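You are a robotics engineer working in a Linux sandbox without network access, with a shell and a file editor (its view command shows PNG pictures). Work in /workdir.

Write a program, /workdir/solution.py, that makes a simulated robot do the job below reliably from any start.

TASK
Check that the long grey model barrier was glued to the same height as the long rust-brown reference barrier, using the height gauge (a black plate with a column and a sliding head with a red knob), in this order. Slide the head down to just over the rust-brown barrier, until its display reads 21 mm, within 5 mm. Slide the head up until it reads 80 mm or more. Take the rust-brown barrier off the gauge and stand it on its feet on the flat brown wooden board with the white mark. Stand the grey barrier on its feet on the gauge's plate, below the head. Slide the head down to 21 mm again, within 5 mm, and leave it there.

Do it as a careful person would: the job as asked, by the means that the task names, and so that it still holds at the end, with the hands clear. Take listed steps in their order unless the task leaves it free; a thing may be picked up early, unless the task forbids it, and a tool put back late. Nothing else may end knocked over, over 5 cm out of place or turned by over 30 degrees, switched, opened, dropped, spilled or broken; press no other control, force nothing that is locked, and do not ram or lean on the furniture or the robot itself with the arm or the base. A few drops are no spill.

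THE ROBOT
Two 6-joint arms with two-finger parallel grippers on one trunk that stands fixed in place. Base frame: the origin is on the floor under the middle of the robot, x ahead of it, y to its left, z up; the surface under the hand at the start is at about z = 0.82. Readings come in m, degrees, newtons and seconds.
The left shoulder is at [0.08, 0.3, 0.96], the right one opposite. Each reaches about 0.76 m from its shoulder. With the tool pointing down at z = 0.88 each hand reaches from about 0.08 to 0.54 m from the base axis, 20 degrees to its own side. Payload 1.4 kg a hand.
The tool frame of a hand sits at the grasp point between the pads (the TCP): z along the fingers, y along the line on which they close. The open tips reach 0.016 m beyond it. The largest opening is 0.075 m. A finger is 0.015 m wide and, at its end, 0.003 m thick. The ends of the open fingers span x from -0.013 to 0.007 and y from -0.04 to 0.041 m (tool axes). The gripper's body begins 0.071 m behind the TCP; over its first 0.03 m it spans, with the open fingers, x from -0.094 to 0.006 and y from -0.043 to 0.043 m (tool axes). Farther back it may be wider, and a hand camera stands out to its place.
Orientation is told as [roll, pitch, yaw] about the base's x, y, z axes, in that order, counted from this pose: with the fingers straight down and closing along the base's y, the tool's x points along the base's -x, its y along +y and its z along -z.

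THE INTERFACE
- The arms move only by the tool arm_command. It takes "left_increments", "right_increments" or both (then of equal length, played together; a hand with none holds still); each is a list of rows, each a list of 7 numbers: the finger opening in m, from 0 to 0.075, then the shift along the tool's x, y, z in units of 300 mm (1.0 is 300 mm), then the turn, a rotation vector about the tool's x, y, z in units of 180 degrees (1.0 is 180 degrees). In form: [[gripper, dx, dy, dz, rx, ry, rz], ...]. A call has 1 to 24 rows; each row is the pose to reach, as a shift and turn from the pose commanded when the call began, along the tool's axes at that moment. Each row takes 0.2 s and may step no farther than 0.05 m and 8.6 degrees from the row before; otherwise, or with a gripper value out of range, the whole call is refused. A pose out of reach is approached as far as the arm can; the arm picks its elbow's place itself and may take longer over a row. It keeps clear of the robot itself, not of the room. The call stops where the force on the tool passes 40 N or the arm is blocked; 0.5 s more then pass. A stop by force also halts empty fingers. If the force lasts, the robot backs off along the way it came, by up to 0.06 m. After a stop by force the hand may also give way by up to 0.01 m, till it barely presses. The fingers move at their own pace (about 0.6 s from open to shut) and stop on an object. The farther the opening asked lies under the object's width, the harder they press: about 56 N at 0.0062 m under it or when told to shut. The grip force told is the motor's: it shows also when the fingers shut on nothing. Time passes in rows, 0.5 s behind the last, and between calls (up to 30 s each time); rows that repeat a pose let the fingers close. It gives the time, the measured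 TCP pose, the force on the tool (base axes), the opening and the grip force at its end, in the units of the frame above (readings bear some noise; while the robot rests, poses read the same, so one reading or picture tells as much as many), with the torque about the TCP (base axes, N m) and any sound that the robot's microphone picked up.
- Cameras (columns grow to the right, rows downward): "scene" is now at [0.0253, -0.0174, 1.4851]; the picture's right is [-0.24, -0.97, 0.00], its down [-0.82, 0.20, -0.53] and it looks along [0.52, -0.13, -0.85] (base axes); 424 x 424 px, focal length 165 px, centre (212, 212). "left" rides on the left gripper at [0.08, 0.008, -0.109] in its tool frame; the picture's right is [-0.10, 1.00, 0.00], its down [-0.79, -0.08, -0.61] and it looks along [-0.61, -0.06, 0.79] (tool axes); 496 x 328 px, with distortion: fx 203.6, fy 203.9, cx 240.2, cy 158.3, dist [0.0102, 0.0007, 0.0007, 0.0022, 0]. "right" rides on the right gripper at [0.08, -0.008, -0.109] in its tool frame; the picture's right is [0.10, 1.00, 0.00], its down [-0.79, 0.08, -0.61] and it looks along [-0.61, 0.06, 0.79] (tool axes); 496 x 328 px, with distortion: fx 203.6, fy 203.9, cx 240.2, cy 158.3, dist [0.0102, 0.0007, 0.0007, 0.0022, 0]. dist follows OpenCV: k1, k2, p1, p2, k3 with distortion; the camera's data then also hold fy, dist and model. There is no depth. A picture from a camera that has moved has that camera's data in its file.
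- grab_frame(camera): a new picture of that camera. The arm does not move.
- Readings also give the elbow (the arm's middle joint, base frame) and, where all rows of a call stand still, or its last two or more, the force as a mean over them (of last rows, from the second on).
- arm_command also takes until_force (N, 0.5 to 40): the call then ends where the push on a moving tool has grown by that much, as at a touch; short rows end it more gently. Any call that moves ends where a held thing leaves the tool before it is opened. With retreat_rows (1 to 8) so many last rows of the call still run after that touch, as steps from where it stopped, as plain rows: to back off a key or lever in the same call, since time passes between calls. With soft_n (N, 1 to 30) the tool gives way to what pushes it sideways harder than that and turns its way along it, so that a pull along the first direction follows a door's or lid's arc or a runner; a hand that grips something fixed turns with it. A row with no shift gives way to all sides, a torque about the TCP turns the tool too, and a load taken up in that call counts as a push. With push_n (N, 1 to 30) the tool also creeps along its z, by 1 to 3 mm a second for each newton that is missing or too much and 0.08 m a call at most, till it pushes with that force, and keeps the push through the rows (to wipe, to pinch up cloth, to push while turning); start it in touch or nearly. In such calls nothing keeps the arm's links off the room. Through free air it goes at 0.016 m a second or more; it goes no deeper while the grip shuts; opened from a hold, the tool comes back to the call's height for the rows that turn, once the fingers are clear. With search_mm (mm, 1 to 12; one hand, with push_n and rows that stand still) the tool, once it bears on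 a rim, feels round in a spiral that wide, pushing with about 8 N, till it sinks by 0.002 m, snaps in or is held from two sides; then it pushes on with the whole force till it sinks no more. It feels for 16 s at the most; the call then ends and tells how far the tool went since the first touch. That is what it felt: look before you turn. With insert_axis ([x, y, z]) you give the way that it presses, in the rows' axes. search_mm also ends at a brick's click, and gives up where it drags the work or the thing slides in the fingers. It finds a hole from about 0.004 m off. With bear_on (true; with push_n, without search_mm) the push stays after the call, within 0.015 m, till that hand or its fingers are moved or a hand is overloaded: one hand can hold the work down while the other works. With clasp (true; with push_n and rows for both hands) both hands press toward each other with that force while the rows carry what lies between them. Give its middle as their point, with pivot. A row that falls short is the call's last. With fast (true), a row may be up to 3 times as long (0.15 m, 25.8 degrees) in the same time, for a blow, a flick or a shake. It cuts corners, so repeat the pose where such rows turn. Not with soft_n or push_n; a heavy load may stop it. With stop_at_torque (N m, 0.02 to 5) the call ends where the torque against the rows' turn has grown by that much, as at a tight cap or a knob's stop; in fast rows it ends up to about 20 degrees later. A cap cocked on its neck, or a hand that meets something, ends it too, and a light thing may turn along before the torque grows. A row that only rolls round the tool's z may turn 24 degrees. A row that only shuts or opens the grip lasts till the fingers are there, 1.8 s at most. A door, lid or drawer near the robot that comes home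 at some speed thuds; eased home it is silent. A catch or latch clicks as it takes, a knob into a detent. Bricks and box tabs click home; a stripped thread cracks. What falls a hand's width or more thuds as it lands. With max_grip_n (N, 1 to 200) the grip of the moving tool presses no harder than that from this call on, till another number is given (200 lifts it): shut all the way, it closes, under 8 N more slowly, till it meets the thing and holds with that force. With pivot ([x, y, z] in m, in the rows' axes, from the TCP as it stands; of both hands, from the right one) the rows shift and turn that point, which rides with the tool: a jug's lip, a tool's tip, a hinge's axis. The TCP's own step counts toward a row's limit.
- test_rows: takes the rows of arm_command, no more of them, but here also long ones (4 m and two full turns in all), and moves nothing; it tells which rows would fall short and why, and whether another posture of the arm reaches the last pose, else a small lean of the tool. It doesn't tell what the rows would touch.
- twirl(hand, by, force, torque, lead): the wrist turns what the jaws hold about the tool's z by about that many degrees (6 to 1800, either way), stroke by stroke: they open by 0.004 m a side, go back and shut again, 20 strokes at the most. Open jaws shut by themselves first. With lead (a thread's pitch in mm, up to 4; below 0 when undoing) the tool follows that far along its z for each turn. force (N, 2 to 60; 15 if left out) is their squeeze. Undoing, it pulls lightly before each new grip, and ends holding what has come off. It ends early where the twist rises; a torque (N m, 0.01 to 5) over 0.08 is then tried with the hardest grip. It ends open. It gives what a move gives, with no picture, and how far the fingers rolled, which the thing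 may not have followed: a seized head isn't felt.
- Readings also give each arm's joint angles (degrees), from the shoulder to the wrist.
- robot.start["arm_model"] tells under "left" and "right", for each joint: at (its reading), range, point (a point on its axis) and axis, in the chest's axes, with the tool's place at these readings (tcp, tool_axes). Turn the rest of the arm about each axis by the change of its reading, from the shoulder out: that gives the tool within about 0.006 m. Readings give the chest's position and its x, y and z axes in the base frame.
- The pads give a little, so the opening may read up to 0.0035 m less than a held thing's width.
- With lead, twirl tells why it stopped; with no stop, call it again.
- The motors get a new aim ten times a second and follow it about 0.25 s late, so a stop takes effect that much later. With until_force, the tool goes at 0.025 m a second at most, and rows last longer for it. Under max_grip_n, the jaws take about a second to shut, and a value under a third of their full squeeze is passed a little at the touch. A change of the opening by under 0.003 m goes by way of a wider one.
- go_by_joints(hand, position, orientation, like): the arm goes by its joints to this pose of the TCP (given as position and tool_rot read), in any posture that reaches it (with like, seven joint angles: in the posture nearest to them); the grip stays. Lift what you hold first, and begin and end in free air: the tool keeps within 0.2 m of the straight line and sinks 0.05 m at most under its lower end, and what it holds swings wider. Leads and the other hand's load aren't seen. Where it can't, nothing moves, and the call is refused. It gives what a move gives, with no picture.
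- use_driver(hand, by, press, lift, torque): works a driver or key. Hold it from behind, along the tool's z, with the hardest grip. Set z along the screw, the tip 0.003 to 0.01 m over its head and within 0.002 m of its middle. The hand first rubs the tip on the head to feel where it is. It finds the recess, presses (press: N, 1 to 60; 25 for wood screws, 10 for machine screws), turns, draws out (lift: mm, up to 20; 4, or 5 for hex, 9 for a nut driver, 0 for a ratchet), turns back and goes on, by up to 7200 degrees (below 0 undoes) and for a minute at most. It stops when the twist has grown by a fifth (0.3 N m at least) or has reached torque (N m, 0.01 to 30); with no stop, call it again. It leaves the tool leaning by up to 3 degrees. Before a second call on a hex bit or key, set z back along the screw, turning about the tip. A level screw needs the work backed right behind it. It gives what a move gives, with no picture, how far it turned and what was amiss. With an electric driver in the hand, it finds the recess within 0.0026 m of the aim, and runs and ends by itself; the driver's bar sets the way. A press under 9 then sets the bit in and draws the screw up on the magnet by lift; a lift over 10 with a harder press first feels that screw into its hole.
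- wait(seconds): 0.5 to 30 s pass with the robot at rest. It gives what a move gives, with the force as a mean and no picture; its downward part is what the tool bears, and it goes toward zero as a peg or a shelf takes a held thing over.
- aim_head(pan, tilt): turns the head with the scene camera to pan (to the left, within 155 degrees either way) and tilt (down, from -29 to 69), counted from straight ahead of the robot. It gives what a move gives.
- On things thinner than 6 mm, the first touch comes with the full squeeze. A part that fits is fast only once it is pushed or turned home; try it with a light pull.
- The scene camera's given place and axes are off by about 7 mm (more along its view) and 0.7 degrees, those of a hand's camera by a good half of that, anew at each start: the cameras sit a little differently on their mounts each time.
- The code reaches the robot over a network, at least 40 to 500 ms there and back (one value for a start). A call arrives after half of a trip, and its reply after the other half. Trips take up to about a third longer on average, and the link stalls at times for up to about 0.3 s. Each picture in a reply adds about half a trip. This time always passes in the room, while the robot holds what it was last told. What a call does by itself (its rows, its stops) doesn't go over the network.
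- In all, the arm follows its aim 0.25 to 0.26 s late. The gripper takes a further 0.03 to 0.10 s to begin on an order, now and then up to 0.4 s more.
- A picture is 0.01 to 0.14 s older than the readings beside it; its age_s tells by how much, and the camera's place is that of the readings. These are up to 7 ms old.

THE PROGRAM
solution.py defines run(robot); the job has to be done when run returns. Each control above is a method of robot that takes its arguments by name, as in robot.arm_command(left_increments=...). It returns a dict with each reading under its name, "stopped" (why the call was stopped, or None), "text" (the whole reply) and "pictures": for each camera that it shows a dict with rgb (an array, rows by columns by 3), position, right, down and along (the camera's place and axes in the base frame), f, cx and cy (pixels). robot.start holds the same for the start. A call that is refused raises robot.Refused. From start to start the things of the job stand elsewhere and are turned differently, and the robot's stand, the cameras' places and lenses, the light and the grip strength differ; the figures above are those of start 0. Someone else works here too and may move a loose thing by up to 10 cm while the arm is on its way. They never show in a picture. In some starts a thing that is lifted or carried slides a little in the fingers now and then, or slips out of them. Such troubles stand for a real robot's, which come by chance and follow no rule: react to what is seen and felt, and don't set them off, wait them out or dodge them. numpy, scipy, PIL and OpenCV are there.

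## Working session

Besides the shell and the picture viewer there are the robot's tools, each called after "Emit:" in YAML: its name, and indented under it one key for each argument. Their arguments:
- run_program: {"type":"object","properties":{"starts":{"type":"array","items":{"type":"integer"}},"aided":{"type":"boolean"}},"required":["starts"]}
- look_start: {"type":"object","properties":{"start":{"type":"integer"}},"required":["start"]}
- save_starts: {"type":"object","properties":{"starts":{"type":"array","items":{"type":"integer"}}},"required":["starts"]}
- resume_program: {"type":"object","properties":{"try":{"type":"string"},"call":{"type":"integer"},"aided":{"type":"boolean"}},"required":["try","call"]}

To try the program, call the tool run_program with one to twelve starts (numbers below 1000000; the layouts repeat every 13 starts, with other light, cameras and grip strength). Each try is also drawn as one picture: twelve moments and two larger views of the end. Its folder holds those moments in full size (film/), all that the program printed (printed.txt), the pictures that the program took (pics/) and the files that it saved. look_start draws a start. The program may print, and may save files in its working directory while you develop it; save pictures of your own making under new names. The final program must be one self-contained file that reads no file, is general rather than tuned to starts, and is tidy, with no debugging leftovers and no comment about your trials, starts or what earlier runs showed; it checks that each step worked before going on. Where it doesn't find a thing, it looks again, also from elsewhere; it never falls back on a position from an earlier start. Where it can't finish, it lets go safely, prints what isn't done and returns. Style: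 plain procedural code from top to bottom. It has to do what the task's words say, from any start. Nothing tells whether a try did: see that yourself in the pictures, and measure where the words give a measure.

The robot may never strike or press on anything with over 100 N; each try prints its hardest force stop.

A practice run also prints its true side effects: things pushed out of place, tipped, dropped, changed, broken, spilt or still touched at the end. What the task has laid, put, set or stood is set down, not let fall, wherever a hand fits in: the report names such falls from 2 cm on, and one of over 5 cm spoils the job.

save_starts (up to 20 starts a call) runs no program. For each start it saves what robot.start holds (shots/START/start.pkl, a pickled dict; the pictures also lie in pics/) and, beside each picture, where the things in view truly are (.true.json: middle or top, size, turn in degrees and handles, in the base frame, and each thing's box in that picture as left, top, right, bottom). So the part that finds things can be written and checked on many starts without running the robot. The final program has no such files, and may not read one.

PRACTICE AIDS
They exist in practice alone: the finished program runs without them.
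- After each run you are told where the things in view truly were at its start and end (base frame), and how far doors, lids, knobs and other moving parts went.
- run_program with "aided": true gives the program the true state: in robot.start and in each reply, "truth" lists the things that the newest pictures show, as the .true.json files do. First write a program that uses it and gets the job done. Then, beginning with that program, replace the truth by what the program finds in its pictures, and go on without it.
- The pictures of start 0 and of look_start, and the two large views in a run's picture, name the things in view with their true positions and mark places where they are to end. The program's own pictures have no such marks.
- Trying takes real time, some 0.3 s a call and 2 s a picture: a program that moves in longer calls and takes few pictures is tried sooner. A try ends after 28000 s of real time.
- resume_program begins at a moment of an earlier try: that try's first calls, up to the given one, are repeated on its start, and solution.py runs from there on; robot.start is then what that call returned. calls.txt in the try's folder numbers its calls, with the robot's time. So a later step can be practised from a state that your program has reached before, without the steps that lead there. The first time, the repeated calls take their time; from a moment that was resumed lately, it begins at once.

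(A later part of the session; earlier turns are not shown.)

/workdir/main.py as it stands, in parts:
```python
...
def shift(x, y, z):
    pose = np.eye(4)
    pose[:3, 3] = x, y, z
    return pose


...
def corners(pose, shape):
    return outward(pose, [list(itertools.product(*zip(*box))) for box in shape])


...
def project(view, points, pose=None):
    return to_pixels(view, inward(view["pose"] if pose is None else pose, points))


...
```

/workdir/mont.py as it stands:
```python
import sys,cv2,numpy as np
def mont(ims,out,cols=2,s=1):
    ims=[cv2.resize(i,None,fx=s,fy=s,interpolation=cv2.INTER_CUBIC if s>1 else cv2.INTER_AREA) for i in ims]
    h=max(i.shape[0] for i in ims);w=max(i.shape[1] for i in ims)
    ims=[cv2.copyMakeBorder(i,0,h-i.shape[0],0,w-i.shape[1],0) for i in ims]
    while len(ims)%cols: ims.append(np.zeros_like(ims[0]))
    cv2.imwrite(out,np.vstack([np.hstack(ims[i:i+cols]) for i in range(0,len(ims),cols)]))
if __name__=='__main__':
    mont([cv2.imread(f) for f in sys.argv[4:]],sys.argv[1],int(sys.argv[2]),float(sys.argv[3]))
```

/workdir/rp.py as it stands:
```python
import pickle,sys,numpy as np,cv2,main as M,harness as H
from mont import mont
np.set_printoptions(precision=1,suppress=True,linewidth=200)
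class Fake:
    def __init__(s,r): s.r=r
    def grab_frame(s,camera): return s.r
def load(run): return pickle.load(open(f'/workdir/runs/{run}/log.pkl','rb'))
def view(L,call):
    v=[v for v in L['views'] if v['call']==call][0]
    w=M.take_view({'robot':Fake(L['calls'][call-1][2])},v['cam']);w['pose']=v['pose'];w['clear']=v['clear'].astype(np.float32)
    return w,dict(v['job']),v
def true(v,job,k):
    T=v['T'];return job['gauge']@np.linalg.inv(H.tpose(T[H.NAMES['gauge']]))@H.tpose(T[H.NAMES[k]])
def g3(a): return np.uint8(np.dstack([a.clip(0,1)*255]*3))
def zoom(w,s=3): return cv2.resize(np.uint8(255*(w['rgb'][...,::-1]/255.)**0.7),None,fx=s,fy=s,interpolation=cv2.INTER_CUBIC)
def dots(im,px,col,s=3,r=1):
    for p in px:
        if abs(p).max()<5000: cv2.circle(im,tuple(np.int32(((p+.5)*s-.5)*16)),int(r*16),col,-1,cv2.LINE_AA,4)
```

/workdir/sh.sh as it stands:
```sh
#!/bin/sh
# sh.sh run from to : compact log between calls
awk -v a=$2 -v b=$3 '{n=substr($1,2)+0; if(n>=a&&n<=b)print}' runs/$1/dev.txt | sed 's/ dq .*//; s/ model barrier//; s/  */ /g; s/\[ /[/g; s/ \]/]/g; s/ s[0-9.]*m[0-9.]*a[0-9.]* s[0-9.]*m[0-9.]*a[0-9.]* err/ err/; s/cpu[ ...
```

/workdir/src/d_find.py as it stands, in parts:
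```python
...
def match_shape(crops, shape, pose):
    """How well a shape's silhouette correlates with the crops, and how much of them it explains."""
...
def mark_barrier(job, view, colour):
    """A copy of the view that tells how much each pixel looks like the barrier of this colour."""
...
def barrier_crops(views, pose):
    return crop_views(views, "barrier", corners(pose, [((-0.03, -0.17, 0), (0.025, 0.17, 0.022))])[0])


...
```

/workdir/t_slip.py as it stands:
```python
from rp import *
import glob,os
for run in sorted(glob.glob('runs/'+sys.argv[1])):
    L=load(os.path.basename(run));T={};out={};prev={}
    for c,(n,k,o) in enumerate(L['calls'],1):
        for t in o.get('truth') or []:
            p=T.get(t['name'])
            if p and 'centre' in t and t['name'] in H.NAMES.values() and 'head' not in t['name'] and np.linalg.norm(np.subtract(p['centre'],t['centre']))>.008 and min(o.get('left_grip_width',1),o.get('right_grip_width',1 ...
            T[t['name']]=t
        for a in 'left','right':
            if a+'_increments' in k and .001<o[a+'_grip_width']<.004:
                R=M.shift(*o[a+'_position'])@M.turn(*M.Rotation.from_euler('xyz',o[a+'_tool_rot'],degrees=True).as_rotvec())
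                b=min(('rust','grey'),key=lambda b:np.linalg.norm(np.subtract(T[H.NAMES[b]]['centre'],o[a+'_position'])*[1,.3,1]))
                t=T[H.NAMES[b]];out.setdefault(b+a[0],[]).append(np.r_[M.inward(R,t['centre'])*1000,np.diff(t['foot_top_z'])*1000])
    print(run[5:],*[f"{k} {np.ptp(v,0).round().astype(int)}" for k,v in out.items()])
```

Emit:
run_program:
  starts: [40,41,42,43,44,45,46,47,48,49,50,51]
  aided: true

```text
start 40: the program ran to its end; ended at 294 s after 172 calls; force stops 0; side effects: none; picture: runs/013_start40/film.png
truly, at the start (base frame, m): height gauge head middle [0.557, -0.024, 0.943], slid to 0.0588 (shut 0.0, open 0.095); rusty model barrier middle [0.512, 0.0, 0.854], turned -90.0 degrees; diorama base board middle [0.358, -0.07, 0.824], turned 79.0 degrees; grey model barrier middle [0.445, 0.025, 0.829], turned -91.0 degrees; height gauge plate top [0.512, -0.02, 0.845], turned -90.0 degrees; sanding block middle [0.63, 0.26, 0.835], turned 0.0 degrees; ruler middle [0.58, 0.48, 0.821], turned -90.0 degrees; glued barrier rail middle [0.69, -0.341, 0.836], turned -106.0 degrees; height gauge middle [0.53, -0.02, 0.915], turned -90.0 degrees; cutting mat middle [0.715, -0.4, 0.821], turned -90.0 degrees; barrier rail middle [0.772, -0.325, 0.825], turned -89.0 degrees; top drawer middle [0.468, 0.44, 0.537], slid to 0.0 (shut 0.0, open 0.315); offcut tin middle [0.79, 0.265, 0.84], turned -90.0 degrees; barrier rail middle [0.804, -0.31, 0.825], turned -91.0 degrees; super glue cap middle [0.7, -0.585, 0.895], turned -105.0 degrees; super glue bottle middle [0.7, -0.585, 0.865], turned -105.0 degrees
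truly, at the end (base frame, m): height gauge head middle [0.557, -0.024, 0.907], slid to 0.022 (shut 0.0, open 0.095); rusty model barrier middle [0.361, -0.066, 0.838], turned -105.0 degrees; diorama base board middle [0.358, -0.07, 0.824], turned 79.0 degrees; grey model barrier middle [0.513, -0.021, 0.854], turned -91.0 degrees; height gauge plate top [0.512, -0.02, 0.845], turned -90.0 degrees; sanding block middle [0.63, 0.26, 0.835], turned 0.0 degrees; height gauge middle [0.53, -0.02, 0.915], turned -90.0 degrees; glued barrier rail middle [0.69, -0.341, 0.836], turned -106.0 degrees; ruler middle [0.58, 0.48, 0.821], turned -90.0 degrees; glued barrier post middle [0.716, -0.274, 0.832], turned -106.0 degrees; cutting mat middle [0.715, -0.4, 0.821], turned -90.0 degrees
truly, parts that move: height gauge head slides from 0 (shut) to 95 (open) mm: 58.8 at the start, 20.9 to 88.8 on the way, 22 at the end; top drawer slides from 0 (shut) to 315 (open) mm: 0 at the start, 0 to 0 on the way, 0 at the end
Done: the head is at 22 mm over the grey barrier.
END [('rust', 0), ('grey', 0)]

start 41: the program ran to its end; ended at 267 s after 173 calls; force stops 0; side effects: none; picture: runs/013_start41/film.png
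truly, at the start (base frame, m): height gauge head middle [0.607, -0.024, 0.943], slid to 0.0588 (shut 0.0, open 0.095); rusty model barrier middle [0.562, 0.0, 0.854], turned -90.0 degrees; diorama base board middle [0.418, -0.105, 0.824], turned 82.0 degrees; grey model barrier middle [0.495, 0.025, 0.829], turned -91.0 degrees; height gauge plate top [0.562, -0.02, 0.845], turned -90.0 degrees; sanding block middle [0.68, 0.26, 0.835], turned 0.0 degrees; ruler middle [0.63, 0.48, 0.821], turned -90.0 degrees; height gauge middle [0.58, -0.02, 0.915], turned -90.0 degrees; glued barrier rail middle [0.74, -0.341, 0.836], turned -106.0 degrees; cutting mat middle [0.765, -0.4, 0.821], turned -90.0 degrees; top drawer middle [0.518, 0.44, 0.537], slid to 0.0 (shut 0.0, open 0.315); barrier rail middle [0.822, -0.325, 0.825], turned -89.0 degrees; offcut tin middle [0.84, 0.265, 0.84], turned -90.0 degrees
truly, at the end (base frame, m): height gauge head middle [0.607, -0.024, 0.907], slid to 0.0223 (shut 0.0, open 0.095); rusty model barrier middle [0.42, -0.105, 0.838], turned -105.0 degrees; diorama base board middle [0.417, -0.105, 0.824], turned 82.0 degrees; grey model barrier middle [0.567, -0.021, 0.854], turned -89.0 degrees; height gauge plate top [0.562, -0.02, 0.845], turned -90.0 degrees; sanding block middle [0.68, 0.26, 0.835], turned 0.0 degrees; height gauge middle [0.58, -0.02, 0.915], turned -90.0 degrees; glued barrier rail middle [0.74, -0.341, 0.836], turned -106.0 degrees; ruler middle [0.63, 0.48, 0.821], turned -90.0 degrees; glued barrier post middle [0.766, -0.274, 0.832], turned -106.0 degrees; cutting mat middle [0.765, -0.4, 0.821], turned -90.0 degrees
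truly, parts that move: height gauge head slides from 0 (shut) to 95 (open) mm: 58.8 at the start, 22.3 to 88.3 on the way, 22.3 at the end; top drawer slides from 0 (shut) to 315 (open) mm: 0 at the start, 0 to 0 on the way, 0 at the end
Done: the head is at 22 mm over the grey barrier.
END [('rust', 0), ('grey', 0)]

start 42: the program ran to its end; ended at 265 s after 173 calls; force stops 0; side effects: none; picture: runs/013_start42/film.png
truly, at the start (base frame, m): height gauge head middle [0.607, -0.024, 0.943], slid to 0.0588 (shut 0.0, open 0.095); rusty model barrier middle [0.562, 0.0, 0.854], turned -90.0 degrees; diorama base board middle [0.401, 0.051, 0.824], turned 90.0 degrees; grey model barrier middle [0.495, 0.025, 0.829], turned -91.0 degrees; height gauge plate top [0.562, -0.02, 0.845], turned -90.0 degrees; sanding block middle [0.68, 0.26, 0.835], turned 0.0 degrees; ruler middle [0.63, 0.48, 0.821], turned -90.0 degrees; height gauge middle [0.58, -0.02, 0.915], turned -90.0 degrees; glued barrier rail middle [0.74, -0.341, 0.836], turned -106.0 degrees; cutting mat middle [0.765, -0.4, 0.821], turned -90.0 degrees; top drawer middle [0.518, 0.44, 0.537], slid to 0.0 (shut 0.0, open 0.315); barrier rail middle [0.822, -0.325, 0.825], turned -89.0 degrees; offcut tin middle [0.84, 0.265, 0.84], turned -90.0 degrees
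truly, at the end (base frame, m): height gauge head middle [0.607, -0.024, 0.907], slid to 0.0222 (shut 0.0, open 0.095); rusty model barrier middle [0.404, 0.062, 0.838], turned -89.0 degrees; diorama base board middle [0.401, 0.051, 0.824], turned 90.0 degrees; grey model barrier middle [0.562, -0.017, 0.854], turned -90.0 degrees; height gauge plate top [0.562, -0.02, 0.845], turned -90.0 degrees; sanding block middle [0.68, 0.26, 0.835], turned 0.0 degrees; height gauge middle [0.58, -0.02, 0.915], turned -90.0 degrees; glued barrier rail middle [0.74, -0.341, 0.836], turned -106.0 degrees; ruler middle [0.63, 0.48, 0.821], turned -90.0 degrees; glued barrier post middle [0.766, -0.274, 0.832], turned -106.0 degrees; cutting mat middle [0.765, -0.4, 0.821], turned -90.0 degrees
truly, parts that move: height gauge head slides from 0 (shut) to 95 (open) mm: 58.8 at the start, 22.2 to 89.4 on the way, 22.2 at the end; top drawer slides from 0 (shut) to 315 (open) mm: 0 at the start, 0 to 0 on the way, 0 at the end
Done: the head is at 22 mm over the grey barrier.
END [('rust', 0), ('grey', 0)]

start 43: the program ran to its end; ended at 311 s after 174 calls; force stops 0; side effects: none; picture: runs/013_start43/film.png
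truly, at the start (base frame, m): height gauge head middle [0.607, -0.024, 0.943], slid to 0.0588 (shut 0.0, open 0.095); rusty model barrier middle [0.562, 0.0, 0.854], turned -90.0 degrees; diorama base board middle [0.429, 0.044, 0.824], turned 90.0 degrees; grey model barrier middle [0.495, 0.025, 0.829], turned -91.0 degrees; height gauge plate top [0.562, -0.02, 0.845], turned -90.0 degrees; sanding block middle [0.68, 0.26, 0.835], turned 0.0 degrees; ruler middle [0.63, 0.48, 0.821], turned -90.0 degrees; height gauge middle [0.58, -0.02, 0.915], turned -90.0 degrees; glued barrier rail middle [0.74, -0.341, 0.836], turned -106.0 degrees; cutting mat middle [0.765, -0.4, 0.821], turned -90.0 degrees; top drawer middle [0.518, 0.44, 0.537], slid to 0.0 (shut 0.0, open 0.315); barrier rail middle [0.822, -0.325, 0.825], turned -89.0 degrees; offcut tin middle [0.84, 0.265, 0.84], turned -90.0 degrees
truly, at the end (base frame, m): height gauge head middle [0.607, -0.024, 0.907], slid to 0.0225 (shut 0.0, open 0.095); rusty model barrier middle [0.432, 0.052, 0.838], turned -90.0 degrees; diorama base board middle [0.429, 0.044, 0.824], turned 90.0 degrees; grey model barrier middle [0.567, -0.019, 0.854], turned -90.0 degrees; height gauge plate top [0.562, -0.02, 0.845], turned -90.0 degrees; sanding block middle [0.68, 0.26, 0.835], turned 0.0 degrees; height gauge middle [0.58, -0.02, 0.915], turned -90.0 degrees; glued barrier rail middle [0.74, -0.341, 0.836], turned -106.0 degrees; ruler middle [0.63, 0.48, 0.821], turned -90.0 degrees; glued barrier post middle [0.766, -0.274, 0.832], turned -106.0 degrees; cutting mat middle [0.765, -0.4, 0.821], turned -90.0 degrees
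truly, parts that move: height gauge head slides from 0 (shut) to 95 (open) mm: 58.8 at the start, 22.5 to 88.1 on the way, 22.5 at the end; top drawer slides from 0 (shut) to 315 (open) mm: 0 at the start, 0 to 0 on the way, 0 at the end
Done: the head is at 23 mm over the grey barrier.
END [('rust', 0), ('grey', 0)]

start 44: the program ran to its end; ended at 272 s after 173 calls; force stops 0; side effects: none; picture: runs/013_start44/film.png
truly, at the start (base frame, m): height gauge head middle [0.607, -0.074, 0.943], slid to 0.0588 (shut 0.0, open 0.095); rusty model barrier middle [0.562, -0.05, 0.854], turned -90.0 degrees; diorama base board middle [0.431, -0.035, 0.824], turned -92.0 degrees; grey model barrier middle [0.495, -0.025, 0.829], turned -91.0 degrees; height gauge plate top [0.562, -0.07, 0.845], turned -90.0 degrees; ruler middle [0.63, 0.43, 0.821], turned -90.0 degrees; sanding block middle [0.68, 0.21, 0.835], turned 0.0 degrees; height gauge middle [0.58, -0.07, 0.915], turned -90.0 degrees; glued barrier rail middle [0.74, -0.391, 0.836], turned -106.0 degrees; glued barrier post middle [0.766, -0.324, 0.832], turned -106.0 degrees; top drawer middle [0.518, 0.39, 0.537], slid to 0.0 (shut 0.0, open 0.315); cutting mat middle [0.765, -0.45, 0.821], turned -90.0 degrees; barrier rail middle [0.822, -0.375, 0.825], turned -89.0 degrees
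truly, at the end (base frame, m): height gauge head middle [0.607, -0.074, 0.907], slid to 0.0224 (shut 0.0, open 0.095); rusty model barrier middle [0.431, -0.026, 0.838], turned -96.0 degrees; diorama base board middle [0.431, -0.035, 0.824], turned -92.0 degrees; grey model barrier middle [0.564, -0.071, 0.854], turned -90.0 degrees; height gauge plate top [0.562, -0.07, 0.845], turned -90.0 degrees; sanding block middle [0.68, 0.21, 0.835], turned 0.0 degrees; height gauge middle [0.58, -0.07, 0.915], turned -90.0 degrees; glued barrier rail middle [0.74, -0.391, 0.836], turned -106.0 degrees; ruler middle [0.63, 0.43, 0.821], turned -90.0 degrees; glued barrier post middle [0.766, -0.324, 0.832], turned -106.0 degrees; cutting mat middle [0.765, -0.45, 0.821], turned -90.0 degrees
truly, parts that move: height gauge head slides from 0 (shut) to 95 (open) mm: 58.8 at the start, 22.4 to 89.1 on the way, 22.4 at the end; top drawer slides from 0 (shut) to 315 (open) mm: 0 at the start, 0 to 0 on the way, 0 at the end
Done: the head is at 23 mm over the grey barrier.
END [('rust', 0), ('grey', 0)]

start 45: the program ran to its end; ended at 361 s after 195 calls; force stops 0; side effects: none; picture: runs/013_start45/film.png
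truly, at the start (base frame, m): height gauge head middle [0.607, -0.074, 0.943], slid to 0.0588 (shut 0.0, open 0.095); rusty model barrier middle [0.562, -0.05, 0.854], turned -90.0 degrees; diorama base board middle [0.397, 0.093, 0.824], turned -84.0 degrees; grey model barrier middle [0.495, -0.025, 0.829], turned -91.0 degrees; height gauge plate top [0.562, -0.07, 0.845], turned -90.0 degrees; ruler middle [0.63, 0.43, 0.821], turned -90.0 degrees; sanding block middle [0.68, 0.21, 0.835], turned 0.0 degrees; height gauge middle [0.58, -0.07, 0.915], turned -90.0 degrees; glued barrier rail middle [0.74, -0.391, 0.836], turned -106.0 degrees; top drawer middle [0.518, 0.39, 0.537], slid to 0.0 (shut 0.0, open 0.315); cutting mat middle [0.765, -0.45, 0.821], turned -90.0 degrees; barrier rail middle [0.822, -0.375, 0.825], turned -89.0 degrees
truly, at the end (base frame, m): height gauge head middle [0.606, -0.075, 0.908], slid to 0.0231 (shut 0.0, open 0.095); rusty model barrier middle [0.403, 0.081, 0.838], turned -84.0 degrees; diorama base board middle [0.397, 0.093, 0.824], turned -84.0 degrees; grey model barrier middle [0.563, -0.068, 0.854], turned -90.0 degrees; height gauge plate top [0.562, -0.07, 0.845], turned -90.0 degrees; sanding block middle [0.68, 0.21, 0.835], turned 0.0 degrees; height gauge middle [0.58, -0.07, 0.915], turned -90.0 degrees; glued barrier rail middle [0.74, -0.391, 0.836], turned -106.0 degrees; ruler middle [0.63, 0.43, 0.821], turned -90.0 degrees; glued barrier post middle [0.766, -0.324, 0.832], turned -106.0 degrees; cutting mat middle [0.765, -0.45, 0.821], turned -90.0 degrees
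truly, parts that move: height gauge head slides from 0 (shut) to 95 (open) mm: 58.8 at the start, 22.6 to 89.9 on the way, 23.1 at the end; top drawer slides from 0 (shut) to 315 (open) mm: 0 at the start, 0 to 0 on the way, 0 at the end
Trying again: the rust barrier is not where it was.
Done: the head is at 23 mm over the grey barrier.
END [('rust', 0), ('grey', 0)]

start 46: the program ran to its end; ended at 307 s after 204 calls; force stops 0; side effects: none; picture: runs/013_start46/film.png
truly, at the start (base frame, m): height gauge head middle [0.607, -0.024, 0.943], slid to 0.0588 (shut 0.0, open 0.095); rusty model barrier middle [0.562, 0.0, 0.854], turned -90.0 degrees; diorama base board middle [0.398, 0.0, 0.824], turned -77.0 degrees; grey model barrier middle [0.495, 0.025, 0.829], turned -91.0 degrees; height gauge plate top [0.562, -0.02, 0.845], turned -90.0 degrees; sanding block middle [0.68, 0.26, 0.835], turned 0.0 degrees; ruler middle [0.63, 0.48, 0.821], turned -90.0 degrees; height gauge middle [0.58, -0.02, 0.915], turned -90.0 degrees; glued barrier rail middle [0.74, -0.341, 0.836], turned -106.0 degrees; cutting mat middle [0.765, -0.4, 0.821], turned -90.0 degrees; top drawer middle [0.518, 0.44, 0.537], slid to 0.0 (shut 0.0, open 0.315); barrier rail middle [0.822, -0.325, 0.825], turned -89.0 degrees; offcut tin middle [0.84, 0.265, 0.84], turned -90.0 degrees
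truly, at the end (base frame, m): height gauge head middle [0.607, -0.024, 0.906], slid to 0.0214 (shut 0.0, open 0.095); rusty model barrier middle [0.4, -0.008, 0.838], turned -78.0 degrees; diorama base board middle [0.398, 0.0, 0.824], turned -77.0 degrees; grey model barrier middle [0.565, -0.022, 0.854], turned -90.0 degrees; height gauge plate top [0.562, -0.02, 0.845], turned -90.0 degrees; height gauge middle [0.58, -0.02, 0.915], turned -90.0 degrees; sanding block middle [0.68, 0.26, 0.835], turned 0.0 degrees; glued barrier rail middle [0.74, -0.341, 0.836], turned -106.0 degrees; glued barrier post middle [0.766, -0.274, 0.832], turned -106.0 degrees; ruler middle [0.63, 0.48, 0.821], turned -90.0 degrees; cutting mat middle [0.765, -0.4, 0.821], turned -90.0 degrees
truly, parts that move: height gauge head slides from 0 (shut) to 95 (open) mm: 58.8 at the start, 21 to 88.8 on the way, 21.4 at the end; top drawer slides from 0 (shut) to 315 (open) mm: 0 at the start, 0 to 0 on the way, 0 at the end
Trying again: the fingers missed the rust barrier's rail.
Done: the head is at 22 mm over the grey barrier.
END [('rust', 0), ('grey', 0)]

start 47: the program ran to its end; ended at 298 s after 176 calls; force stops 0; side effects: none; picture: runs/013_start47/film.png
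truly, at the start (base frame, m): height gauge head middle [0.607, -0.074, 0.943], slid to 0.0588 (shut 0.0, open 0.095); rusty model barrier middle [0.562, -0.05, 0.854], turned -90.0 degrees; diorama base board middle [0.388, -0.045, 0.824], turned 85.0 degrees; grey model barrier middle [0.495, -0.025, 0.829], turned -91.0 degrees; height gauge plate top [0.562, -0.07, 0.845], turned -90.0 degrees; ruler middle [0.63, 0.43, 0.821], turned -90.0 degrees; height gauge middle [0.58, -0.07, 0.915], turned -90.0 degrees; sanding block middle [0.68, 0.21, 0.835], turned 0.0 degrees; glued barrier rail middle [0.74, -0.391, 0.836], turned -106.0 degrees; top drawer middle [0.518, 0.39, 0.537], slid to 0.0 (shut 0.0, open 0.315); cutting mat middle [0.765, -0.45, 0.821], turned -90.0 degrees; barrier rail middle [0.822, -0.375, 0.825], turned -89.0 degrees
truly, at the end (base frame, m): height gauge head middle [0.607, -0.074, 0.906], slid to 0.0213 (shut 0.0, open 0.095); rusty model barrier middle [0.388, -0.051, 0.838], turned -100.0 degrees; diorama base board middle [0.388, -0.045, 0.824], turned 85.0 degrees; grey model barrier middle [0.562, -0.067, 0.854], turned -90.0 degrees; height gauge plate top [0.562, -0.07, 0.845], turned -90.0 degrees; sanding block middle [0.68, 0.21, 0.835], turned 0.0 degrees; height gauge middle [0.58, -0.07, 0.915], turned -90.0 degrees; glued barrier rail middle [0.74, -0.391, 0.836], turned -106.0 degrees; glued barrier post middle [0.766, -0.324, 0.832], turned -106.0 degrees; ruler middle [0.63, 0.43, 0.821], turned -90.0 degrees; cutting mat middle [0.765, -0.45, 0.821], turned -90.0 degrees
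truly, parts that move: height gauge head slides from 0 (shut) to 95 (open) mm: 58.8 at the start, 21.3 to 89.3 on the way, 21.3 at the end; top drawer slides from 0 (shut) to 315 (open) mm: 0 at the start, 0 to 0 on the way, 0 at the end
Done: the head is at 22 mm over the grey barrier.
END [('rust', 0), ('grey', 0)]

start 48: the program ran to its end; ended at 289 s after 182 calls; force stops 0; side effects: none; picture: runs/013_start48/film.png
truly, at the start (base frame, m): height gauge head middle [0.607, -0.024, 0.943], slid to 0.0588 (shut 0.0, open 0.095); rusty model barrier middle [0.562, 0.0, 0.854], turned -90.0 degrees; diorama base board middle [0.394, 0.027, 0.824], turned -88.0 degrees; grey model barrier middle [0.495, 0.025, 0.829], turned -91.0 degrees; height gauge plate top [0.562, -0.02, 0.845], turned -90.0 degrees; sanding block middle [0.68, 0.26, 0.835], turned 0.0 degrees; ruler middle [0.63, 0.48, 0.821], turned -90.0 degrees; height gauge middle [0.58, -0.02, 0.915], turned -90.0 degrees; glued barrier rail middle [0.74, -0.341, 0.836], turned -106.0 degrees; cutting mat middle [0.765, -0.4, 0.821], turned -90.0 degrees; top drawer middle [0.518, 0.44, 0.537], slid to 0.0 (shut 0.0, open 0.315); barrier rail middle [0.822, -0.325, 0.825], turned -89.0 degrees; offcut tin middle [0.84, 0.265, 0.84], turned -90.0 degrees
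truly, at the end (base frame, m): height gauge head middle [0.607, -0.024, 0.908], slid to 0.023 (shut 0.0, open 0.095); rusty model barrier middle [0.395, 0.027, 0.838], turned -92.0 degrees; diorama base board middle [0.393, 0.027, 0.824], turned -88.0 degrees; grey model barrier middle [0.565, -0.021, 0.854], turned -91.0 degrees; height gauge plate top [0.562, -0.02, 0.845], turned -90.0 degrees; sanding block middle [0.68, 0.26, 0.835], turned 0.0 degrees; height gauge middle [0.58, -0.02, 0.915], turned -90.0 degrees; glued barrier rail middle [0.74, -0.341, 0.836], turned -106.0 degrees; glued barrier post middle [0.766, -0.274, 0.832], turned -106.0 degrees; ruler middle [0.63, 0.48, 0.821], turned -90.0 degrees; cutting mat middle [0.765, -0.4, 0.821], turned -90.0 degrees
truly, parts that move: height gauge head slides from 0 (shut) to 95 (open) mm: 58.8 at the start, 22.9 to 89.5 on the way, 23 at the end; top drawer slides from 0 (shut) to 315 (open) mm: 0 at the start, 0 to 0 on the way, 0 at the end
Done: the head is at 23 mm over the grey barrier.
END [('rust', 0), ('grey', 0)]

start 49: the program ran to its end; ended at 264 s after 172 calls; force stops 0; side effects: none; picture: runs/013_start49/film.png
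truly, at the start (base frame, m): height gauge head middle [0.607, 0.026, 0.943], slid to 0.0588 (shut 0.0, open 0.095); rusty model barrier middle [0.562, 0.05, 0.854], turned -90.0 degrees; diorama base board middle [0.398, -0.022, 0.824], turned -93.0 degrees; grey model barrier middle [0.495, 0.075, 0.829], turned -91.0 degrees; height gauge plate top [0.562, 0.03, 0.845], turned -90.0 degrees; sanding block middle [0.68, 0.31, 0.835], turned 0.0 degrees; height gauge middle [0.58, 0.03, 0.915], turned -90.0 degrees; ruler middle [0.63, 0.53, 0.821], turned -90.0 degrees; glued barrier rail middle [0.74, -0.291, 0.836], turned -106.0 degrees; cutting mat middle [0.765, -0.35, 0.821], turned -90.0 degrees; top drawer middle [0.518, 0.49, 0.537], slid to 0.0 (shut 0.0, open 0.315); super glue cap middle [0.75, -0.535, 0.895], turned -105.0 degrees; super glue bottle middle [0.75, -0.535, 0.865], turned -105.0 degrees; pigment dish middle [0.65, -0.64, 0.826], turned -90.0 degrees; barrier rail middle [0.822, -0.275, 0.825], turned -89.0 degrees; offcut tin middle [0.84, 0.315, 0.84], turned -90.0 degrees
truly, at the end (base frame, m): height gauge head middle [0.607, 0.026, 0.906], slid to 0.0216 (shut 0.0, open 0.095); rusty model barrier middle [0.399, -0.018, 0.838], turned -99.0 degrees; diorama base board middle [0.397, -0.022, 0.824], turned -93.0 degrees; grey model barrier middle [0.563, 0.028, 0.854], turned -90.0 degrees; height gauge plate top [0.562, 0.03, 0.845], turned -90.0 degrees; sanding block middle [0.68, 0.31, 0.835], turned 0.0 degrees; height gauge middle [0.58, 0.03, 0.915], turned -90.0 degrees; glued barrier rail middle [0.74, -0.291, 0.836], turned -106.0 degrees; glued barrier post middle [0.766, -0.224, 0.832], turned -106.0 degrees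; ruler middle [0.63, 0.53, 0.821], turned -90.0 degrees; cutting mat middle [0.765, -0.35, 0.821], turned -90.0 degrees
truly, parts that move: height gauge head slides from 0 (shut) to 95 (open) mm: 58.8 at the start, 21.6 to 90.2 on the way, 21.6 at the end; top drawer slides from 0 (shut) to 315 (open) mm: 0 at the start, 0 to 0 on the way, 0 at the end
Done: the head is at 21 mm over the grey barrier.
END [('rust', 0), ('grey', 0)]

start 50: the program ran to its end; ended at 261 s after 177 calls; force stops 0; side effects: none; picture: runs/013_start50/film.png
truly, at the start (base frame, m): height gauge head middle [0.607, -0.024, 0.943], slid to 0.0588 (shut 0.0, open 0.095); rusty model barrier middle [0.562, 0.0, 0.854], turned -90.0 degrees; diorama base board middle [0.412, -0.099, 0.824], turned -103.0 degrees; grey model barrier middle [0.5, 0.025, 0.829], turned -90.0 degrees; height gauge plate top [0.562, -0.02, 0.845], turned -90.0 degrees; sanding block middle [0.68, 0.26, 0.835], turned 0.0 degrees; ruler middle [0.63, 0.48, 0.821], turned -90.0 degrees; height gauge middle [0.58, -0.02, 0.915], turned -90.0 degrees; glued barrier rail middle [0.74, -0.341, 0.836], turned -106.0 degrees; glued barrier post middle [0.766, -0.274, 0.832], turned -106.0 degrees; cutting mat middle [0.765, -0.4, 0.821], turned -90.0 degrees; top drawer middle [0.518, 0.44, 0.537], slid to 0.0 (shut 0.0, open 0.315); barrier rail middle [0.822, -0.325, 0.825], turned -89.0 degrees
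truly, at the end (base frame, m): height gauge head middle [0.607, -0.024, 0.906], slid to 0.0218 (shut 0.0, open 0.095); rusty model barrier middle [0.414, -0.102, 0.838], turned -104.0 degrees; diorama base board middle [0.412, -0.099, 0.824], turned -103.0 degrees; grey model barrier middle [0.564, -0.019, 0.854], turned -90.0 degrees; height gauge plate top [0.562, -0.02, 0.845], turned -90.0 degrees; sanding block middle [0.68, 0.26, 0.835], turned 0.0 degrees; height gauge middle [0.58, -0.02, 0.915], turned -90.0 degrees; glued barrier rail middle [0.74, -0.341, 0.836], turned -106.0 degrees; ruler middle [0.63, 0.48, 0.821], turned -90.0 degrees; glued barrier post middle [0.766, -0.274, 0.832], turned -106.0 degrees; cutting mat middle [0.765, -0.4, 0.821], turned -90.0 degrees
truly, parts that move: height gauge head slides from 0 (shut) to 95 (open) mm: 58.8 at the start, 21.8 to 88 on the way, 21.8 at the end; top drawer slides from 0 (shut) to 315 (open) mm: 0 at the start, 0 to 0 on the way, 0 at the end
Done: the head is at 23 mm over the grey barrier.
END [('rust', 0), ('grey', 0)]

start 51: the program ran to its end; ended at 269 s after 171 calls; force stops 0; side effects: none; picture: runs/013_start51/film.png
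truly, at the start (base frame, m): height gauge head middle [0.557, 0.026, 0.943], slid to 0.0588 (shut 0.0, open 0.095); rusty model barrier middle [0.512, 0.05, 0.854], turned -90.0 degrees; diorama base board middle [0.361, -0.029, 0.824], turned -98.0 degrees; grey model barrier middle [0.445, 0.075, 0.829], turned -91.0 degrees; height gauge plate top [0.512, 0.03, 0.845], turned -90.0 degrees; sanding block middle [0.63, 0.31, 0.835], turned 0.0 degrees; glued barrier rail middle [0.69, -0.291, 0.836], turned -106.0 degrees; ruler middle [0.58, 0.53, 0.821], turned -90.0 degrees; height gauge middle [0.53, 0.03, 0.915], turned -90.0 degrees; cutting mat middle [0.715, -0.35, 0.821], turned -90.0 degrees; glued barrier post middle [0.716, -0.224, 0.832], turned -106.0 degrees; barrier rail middle [0.772, -0.275, 0.825], turned -89.0 degrees; super glue cap middle [0.7, -0.535, 0.895], turned -105.0 degrees; super glue bottle middle [0.7, -0.535, 0.865], turned -105.0 degrees; offcut tin middle [0.79, 0.315, 0.84], turned -90.0 degrees; pigment dish middle [0.6, -0.64, 0.826], turned -90.0 degrees
truly, at the end (base frame, m): height gauge head middle [0.556, 0.025, 0.908], slid to 0.0235 (shut 0.0, open 0.095); rusty model barrier middle [0.362, -0.023, 0.838], turned -100.0 degrees; diorama base board middle [0.361, -0.029, 0.824], turned -98.0 degrees; grey model barrier middle [0.512, 0.029, 0.854], turned -90.0 degrees; height gauge plate top [0.512, 0.03, 0.845], turned -90.0 degrees; sanding block middle [0.63, 0.31, 0.835], turned 0.0 degrees; height gauge middle [0.53, 0.03, 0.915], turned -90.0 degrees; glued barrier rail middle [0.69, -0.291, 0.836], turned -106.0 degrees; ruler middle [0.58, 0.53, 0.821], turned -90.0 degrees; glued barrier post middle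 [0.716, -0.224, 0.832], turned -106.0 degrees; cutting mat middle [0.715, -0.35, 0.821], turned -90.0 degrees
truly, parts that move: height gauge head slides from 0 (shut) to 95 (open) mm: 58.8 at the start, 20.9 to 89.8 on the way, 23.5 at the end
Done: the head is at 23 mm over the grey barrier.
END [('rust', 0), ('grey', 0)]
```

```bash
cd /workdir; ./sh.sh 013_start45 76 95 130; echo; ./sh.sh 013_start46 76 100 130; python t_slip.py '013_*' | cut -c1-200
```

```text
[76 137s] look r True at [-171.2 -221.8 170.7] d [0.8 -1.8 0.7]
[76 137s] find_head 89.6 true 0.0895 
[77 137s] find_board err [-0.2 2.6 0.] -0.3 x1 tilt0 
[77 137s] find_barrier rust s12.9m0.91 L12.3m0.87 L12.2m0.86 err [-1.5 -0. 0.] -0.3 x1 tilt0 
[77 137s] find_barrier grey s10.0m0.86 L9.2m0.80 L9.0m0.78 err [0.5 -1. 0.] -0.0 x1 tilt0 
[77 137s] choose_rail_grip left {'lean': 0.471, 'along': 0.0, 'height': 0.005} 
[79 149s] move l err [-0.3 0.8 -0.8] rot [0.1 0.2 0.1] F [-6.7, 1.8, -0.5]
[80 152s] move l err [1.3 1. 1.3] rot [-0.1 -0.4 -3.5] F [-6.5, 3.9, -1.0]
[81 152s] look l True at [-81.9 20.1 72.1] d [1.8 -1. 0.8]
[82 152s] look r True at [-171.5 -221.5 170.6] d [-0.3 0.3 -0.1]
[82 152s] find_barrier rust s14.7m0.92 L12.3m0.78 L11.5m0.75 err [-1.5 1.5 0.] 0.3 x1 tilt0 
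[83 156s] move l err [-0.9 0.1 0.7] rot [0.3 -2. -1.9] F [2.2, -1.1, 1.2]
[84 156s] look l True at [-30.6 19.7 63.6] d [-2.7 -1.8 -1.5]
[85 156s] look r True at [-171.6 -221.4 170.5] d [-0.1 0.1 -0.]
[85 156s] find_barrier rust s12.3m0.80 L9.8m0.66 L8.9m0.59 err [0.4 21. 0.] 0.3 x1 tilt0 
[86 159s] move l err [-0.9 0.2 0.] rot [0.2 -2.3 -1.8] F [-4.4, 1.0, -1.4]
[87 162s] move l err [-0.6 0.6 -4.5] rot [0.5 0.8 -4.1] F [2.3, 0.2, -1.4]
[88 164s] move l err [0.8 -0.5 0.6] rot [0.1 0.1 -0.2] F [5.7, -1.3, 0.5]
[90 173s] move l err [-1.3 0.2 0.5] rot [-0.1 0.2 0.2] F [0.6, -0.4, -1.3]
[91 173s] look l True at [-170.4 220.1 171.2] d [0.8 -0. 0.7]
[92 173s] look r True at [-171.9 -221.2 170.5] d [-0.4 0.2 -0.]
[92 173s] find_head 89.5 true 0.0895 
[93 173s] find_board err [-0.2 2.6 0.] -0.3 x1 tilt0 
[93 173s] find_barrier rust s12.7m0.91 L12.1m0.87 L12.0m0.86 err [-1. -0. 0.] 0.0 x1 tilt0 
[93 173s] find_barrier grey s9.9m0.86 L9.2m0.80 L8.9m0.78 err [1. -1. 0.] -0.4 x1 tilt0 
[93 173s] choose_rail_grip left {'lean': 0.471, 'along': 0.0, 'height': 0.005} 
[95 185s] move l err [0.2 -0.1 -2.4] rot [0.2 -0.3 -0.2] F [-0.8, 0.1, -0.7]

[76 113s] look r True at [-169.1 -222.1 171.8] d [1.5 -2. 1.8]
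[76 113s] find_head 89.1 true 0.0887 
[77 113s] find_board err [0.9 -5.5 0.] -0.7 x1 tilt0 
[77 113s] find_barrier rust s11.3m0.90 L10.8m0.87 L10.7m0.85 err [-1.5 1.5 0.] 0.3 x1 tilt0 
[77 113s] find_barrier grey s9.6m0.85 L9.0m0.80 L8.7m0.78 err [0.5 -1. 0.] -0.0 x1 tilt0 
[77 113s] choose_rail_grip right {'lean': 0.524, 'along': -0.032, 'height': 0.005} 
[79 124s] move r err [-0.1 -0.3 -2.3] rot [-0.1 0.1 -0.1] F [-1.8, -1.5, 0.7]
[80 126s] move r err [-0.3 0.9 1.1] rot [0.2 0.1 0.2] F [-5.2, -2.4, -0.7]
[81 126s] look l True at [-167.5 220.5 170.8] d [-0. 0.1 0.1]
[82 126s] look r True at [-84.4 -10.6 71.7] d [0.8 -1. 0.6]
[82 126s] find_barrier rust s15.5m0.92 L13.0m0.78 L12.2m0.73 err [-1.5 -0. 0.] 0.0 x1 tilt0 
[83 130s] move r err [-0.2 -0.8 0.2] rot [-0. -0. 0.1] F [-7.6, -2.4, 0.0]
[84 130s] look l True at [-167.4 220.6 170.9] d [0.1 0.1 0.1]
[85 130s] look r True at [-29.1 -11.2 62.6] d [-1.9 1.5 -2.]
[85 130s] find_barrier rust s11.1m0.83 L8.4m0.64 L7.6m0.58 err [-0.5 -1.5 0.] -0.3 x1 tilt0 
[86 132s] move r err [2.3 0.3 8.3] rot [0.1 -0.9 -0.1] F [0.7, 0.1, 1.1]
[87 133s] move r err [-1.7 0.6 -4.6] rot [-0.1 0.4 0.1] F [-6.2, -0.1, 0.2]
[88 135s] move r err [0.2 -1.1 0.6] rot [-0.1 0.2 -0.1] F [-2.4, -0.3, -0.8]
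[89 135s] look l True at [-167.4 220.7 170.9] d [0. 0.1 0.1]
[90 135s] look r True at [-27.4 -13.7 44.9] d [-1.4 0.8 -0.]
[90 135s] find_barrier rust s10.7m0.83 L7.9m0.62 L7.4m0.58 err [0. -0. 0.] 0.0 x1 tilt0 
[91 137s] move r err [1.8 0.1 3.5] rot [-0.1 -0.5 0.1] F [-3.3, -1.2, 0.5]
[92 138s] move r err [2.3 -0. 3.3] rot [0.2 -0.5 -0.] F [-1.5, -0.1, 0.1]
[93 139s] move r err [-0.2 0.8 -0.2] rot [-0.1 -0.2 0.1] F [-2.4, -0.1, -0.3]
[94 140s] TRUE rusty [0.562, 0.0, 0.856] -94.0 tilt 2 [0.845, 0.867]
[94 140s] set_gap 0.007 -> 0.0113 27.6N 
[95 142s] set_gap 0 -> 0.0108 52.1N 
[97 143s] TRUE rusty [0.562, 0.0, 0.854] -94.0 tilt 0 [0.845, 0.864]
[97 143s] set_gap 0.0308 -> 0.0308 0.0N 
[98 145s] move r err [-2.2 -0.5 -9.2] rot [-0.3 0.9 0.1] F [0.3, 0.4, -1.7]
[99 147s] move r err [0.7 -0.8 -0.5] rot [0.3 0.1 0.4] F [9.1, 0.9, -1.2]
[100 149s] move r err [-0.2 -0.1 -1.6] rot [-0.4 -0. 0.1] F [4.9, 1.1, -0.5]
013_start40 rustl [6 2 3 1] greyl [3 2 1 2]
013_start41 rustl [4 3 2 6] greyl [2 2 2 3]
013_start42 rustl [4 4 2 2] greyl [5 6 2 2]
013_start43 rustl [3 2 2 1] greyl [2 2 1 3]
013_start44 rustl [3 3 2 2] greyr [4 2 2 2]
013_start45 rustl [2 4 3 1] greyr [4 2 2 2]
013_start46 rustr [2 3 2 1] greyl [3 2 2 3]
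013_start47 rustl [4 2 2 3] greyr [6 2 2 2]
013_start48 rustl [3 1 1 3] greyr [2 2 2 1]
013_start49 rustl [6 3 2 3] greyl [2 1 2 1]
013_start50 rustl [4 5 4 2] greyr [3 2 2 2]
013_start51 rustl [7 2 2 2] greyl [3 2 1 1]
```

```bash
cd /workdir && python - <<'E'
from rp import *
H.S['f']=open('/dev/null','w')
L=load('013_start45');ims=[]
V=[view(L,k) for k in (84,85)];job,v=V[-1][1:];g=true(v,job,'rust')
views=[M.mark_barrier(job,x[0],'rust') for x in V]
crops=M.barrier_crops(views,job['rust'])
for cr in [crops]+[[c] for c in crops]:
  print([round(float(M.match_shape(cr,M.PAINTED['rust'],g@M.shift(0,y,0))['strength']),2) for y in np.arange(-.024,.033,.004)])
for w,m in zip(V,views):
    im=zoom(w[0],2);dots(im,M.project(w[0],M.corners(g,M.RAIL+M.POSTS).reshape(-1,3)),(0,255,0),2,1)
    a=g3(m['barrier']*m['clear']);a[m['clear']<.5]=(90,0,0);ims+=[im,cv2.resize(a,None,fx=2,fy=2)]
mont(ims,'v/along.png',2,.8)
E
```

```text
[10.73, 10.47, 10.54, 10.74, 10.94, 11.6, 12.36, 12.52, 11.86, 11.66, 11.68, 11.88, 11.89, 11.72, 11.46]
[8.87, 8.43, 8.39, 8.42, 8.47, 9.06, 9.8, 9.96, 9.31, 9.23, 9.37, 9.74, 9.91, 9.87, 9.7]
[6.04, 6.26, 6.48, 6.8, 7.14, 7.47, 7.72, 7.78, 7.61, 7.36, 7.1, 6.85, 6.58, 6.32, 6.11]
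```

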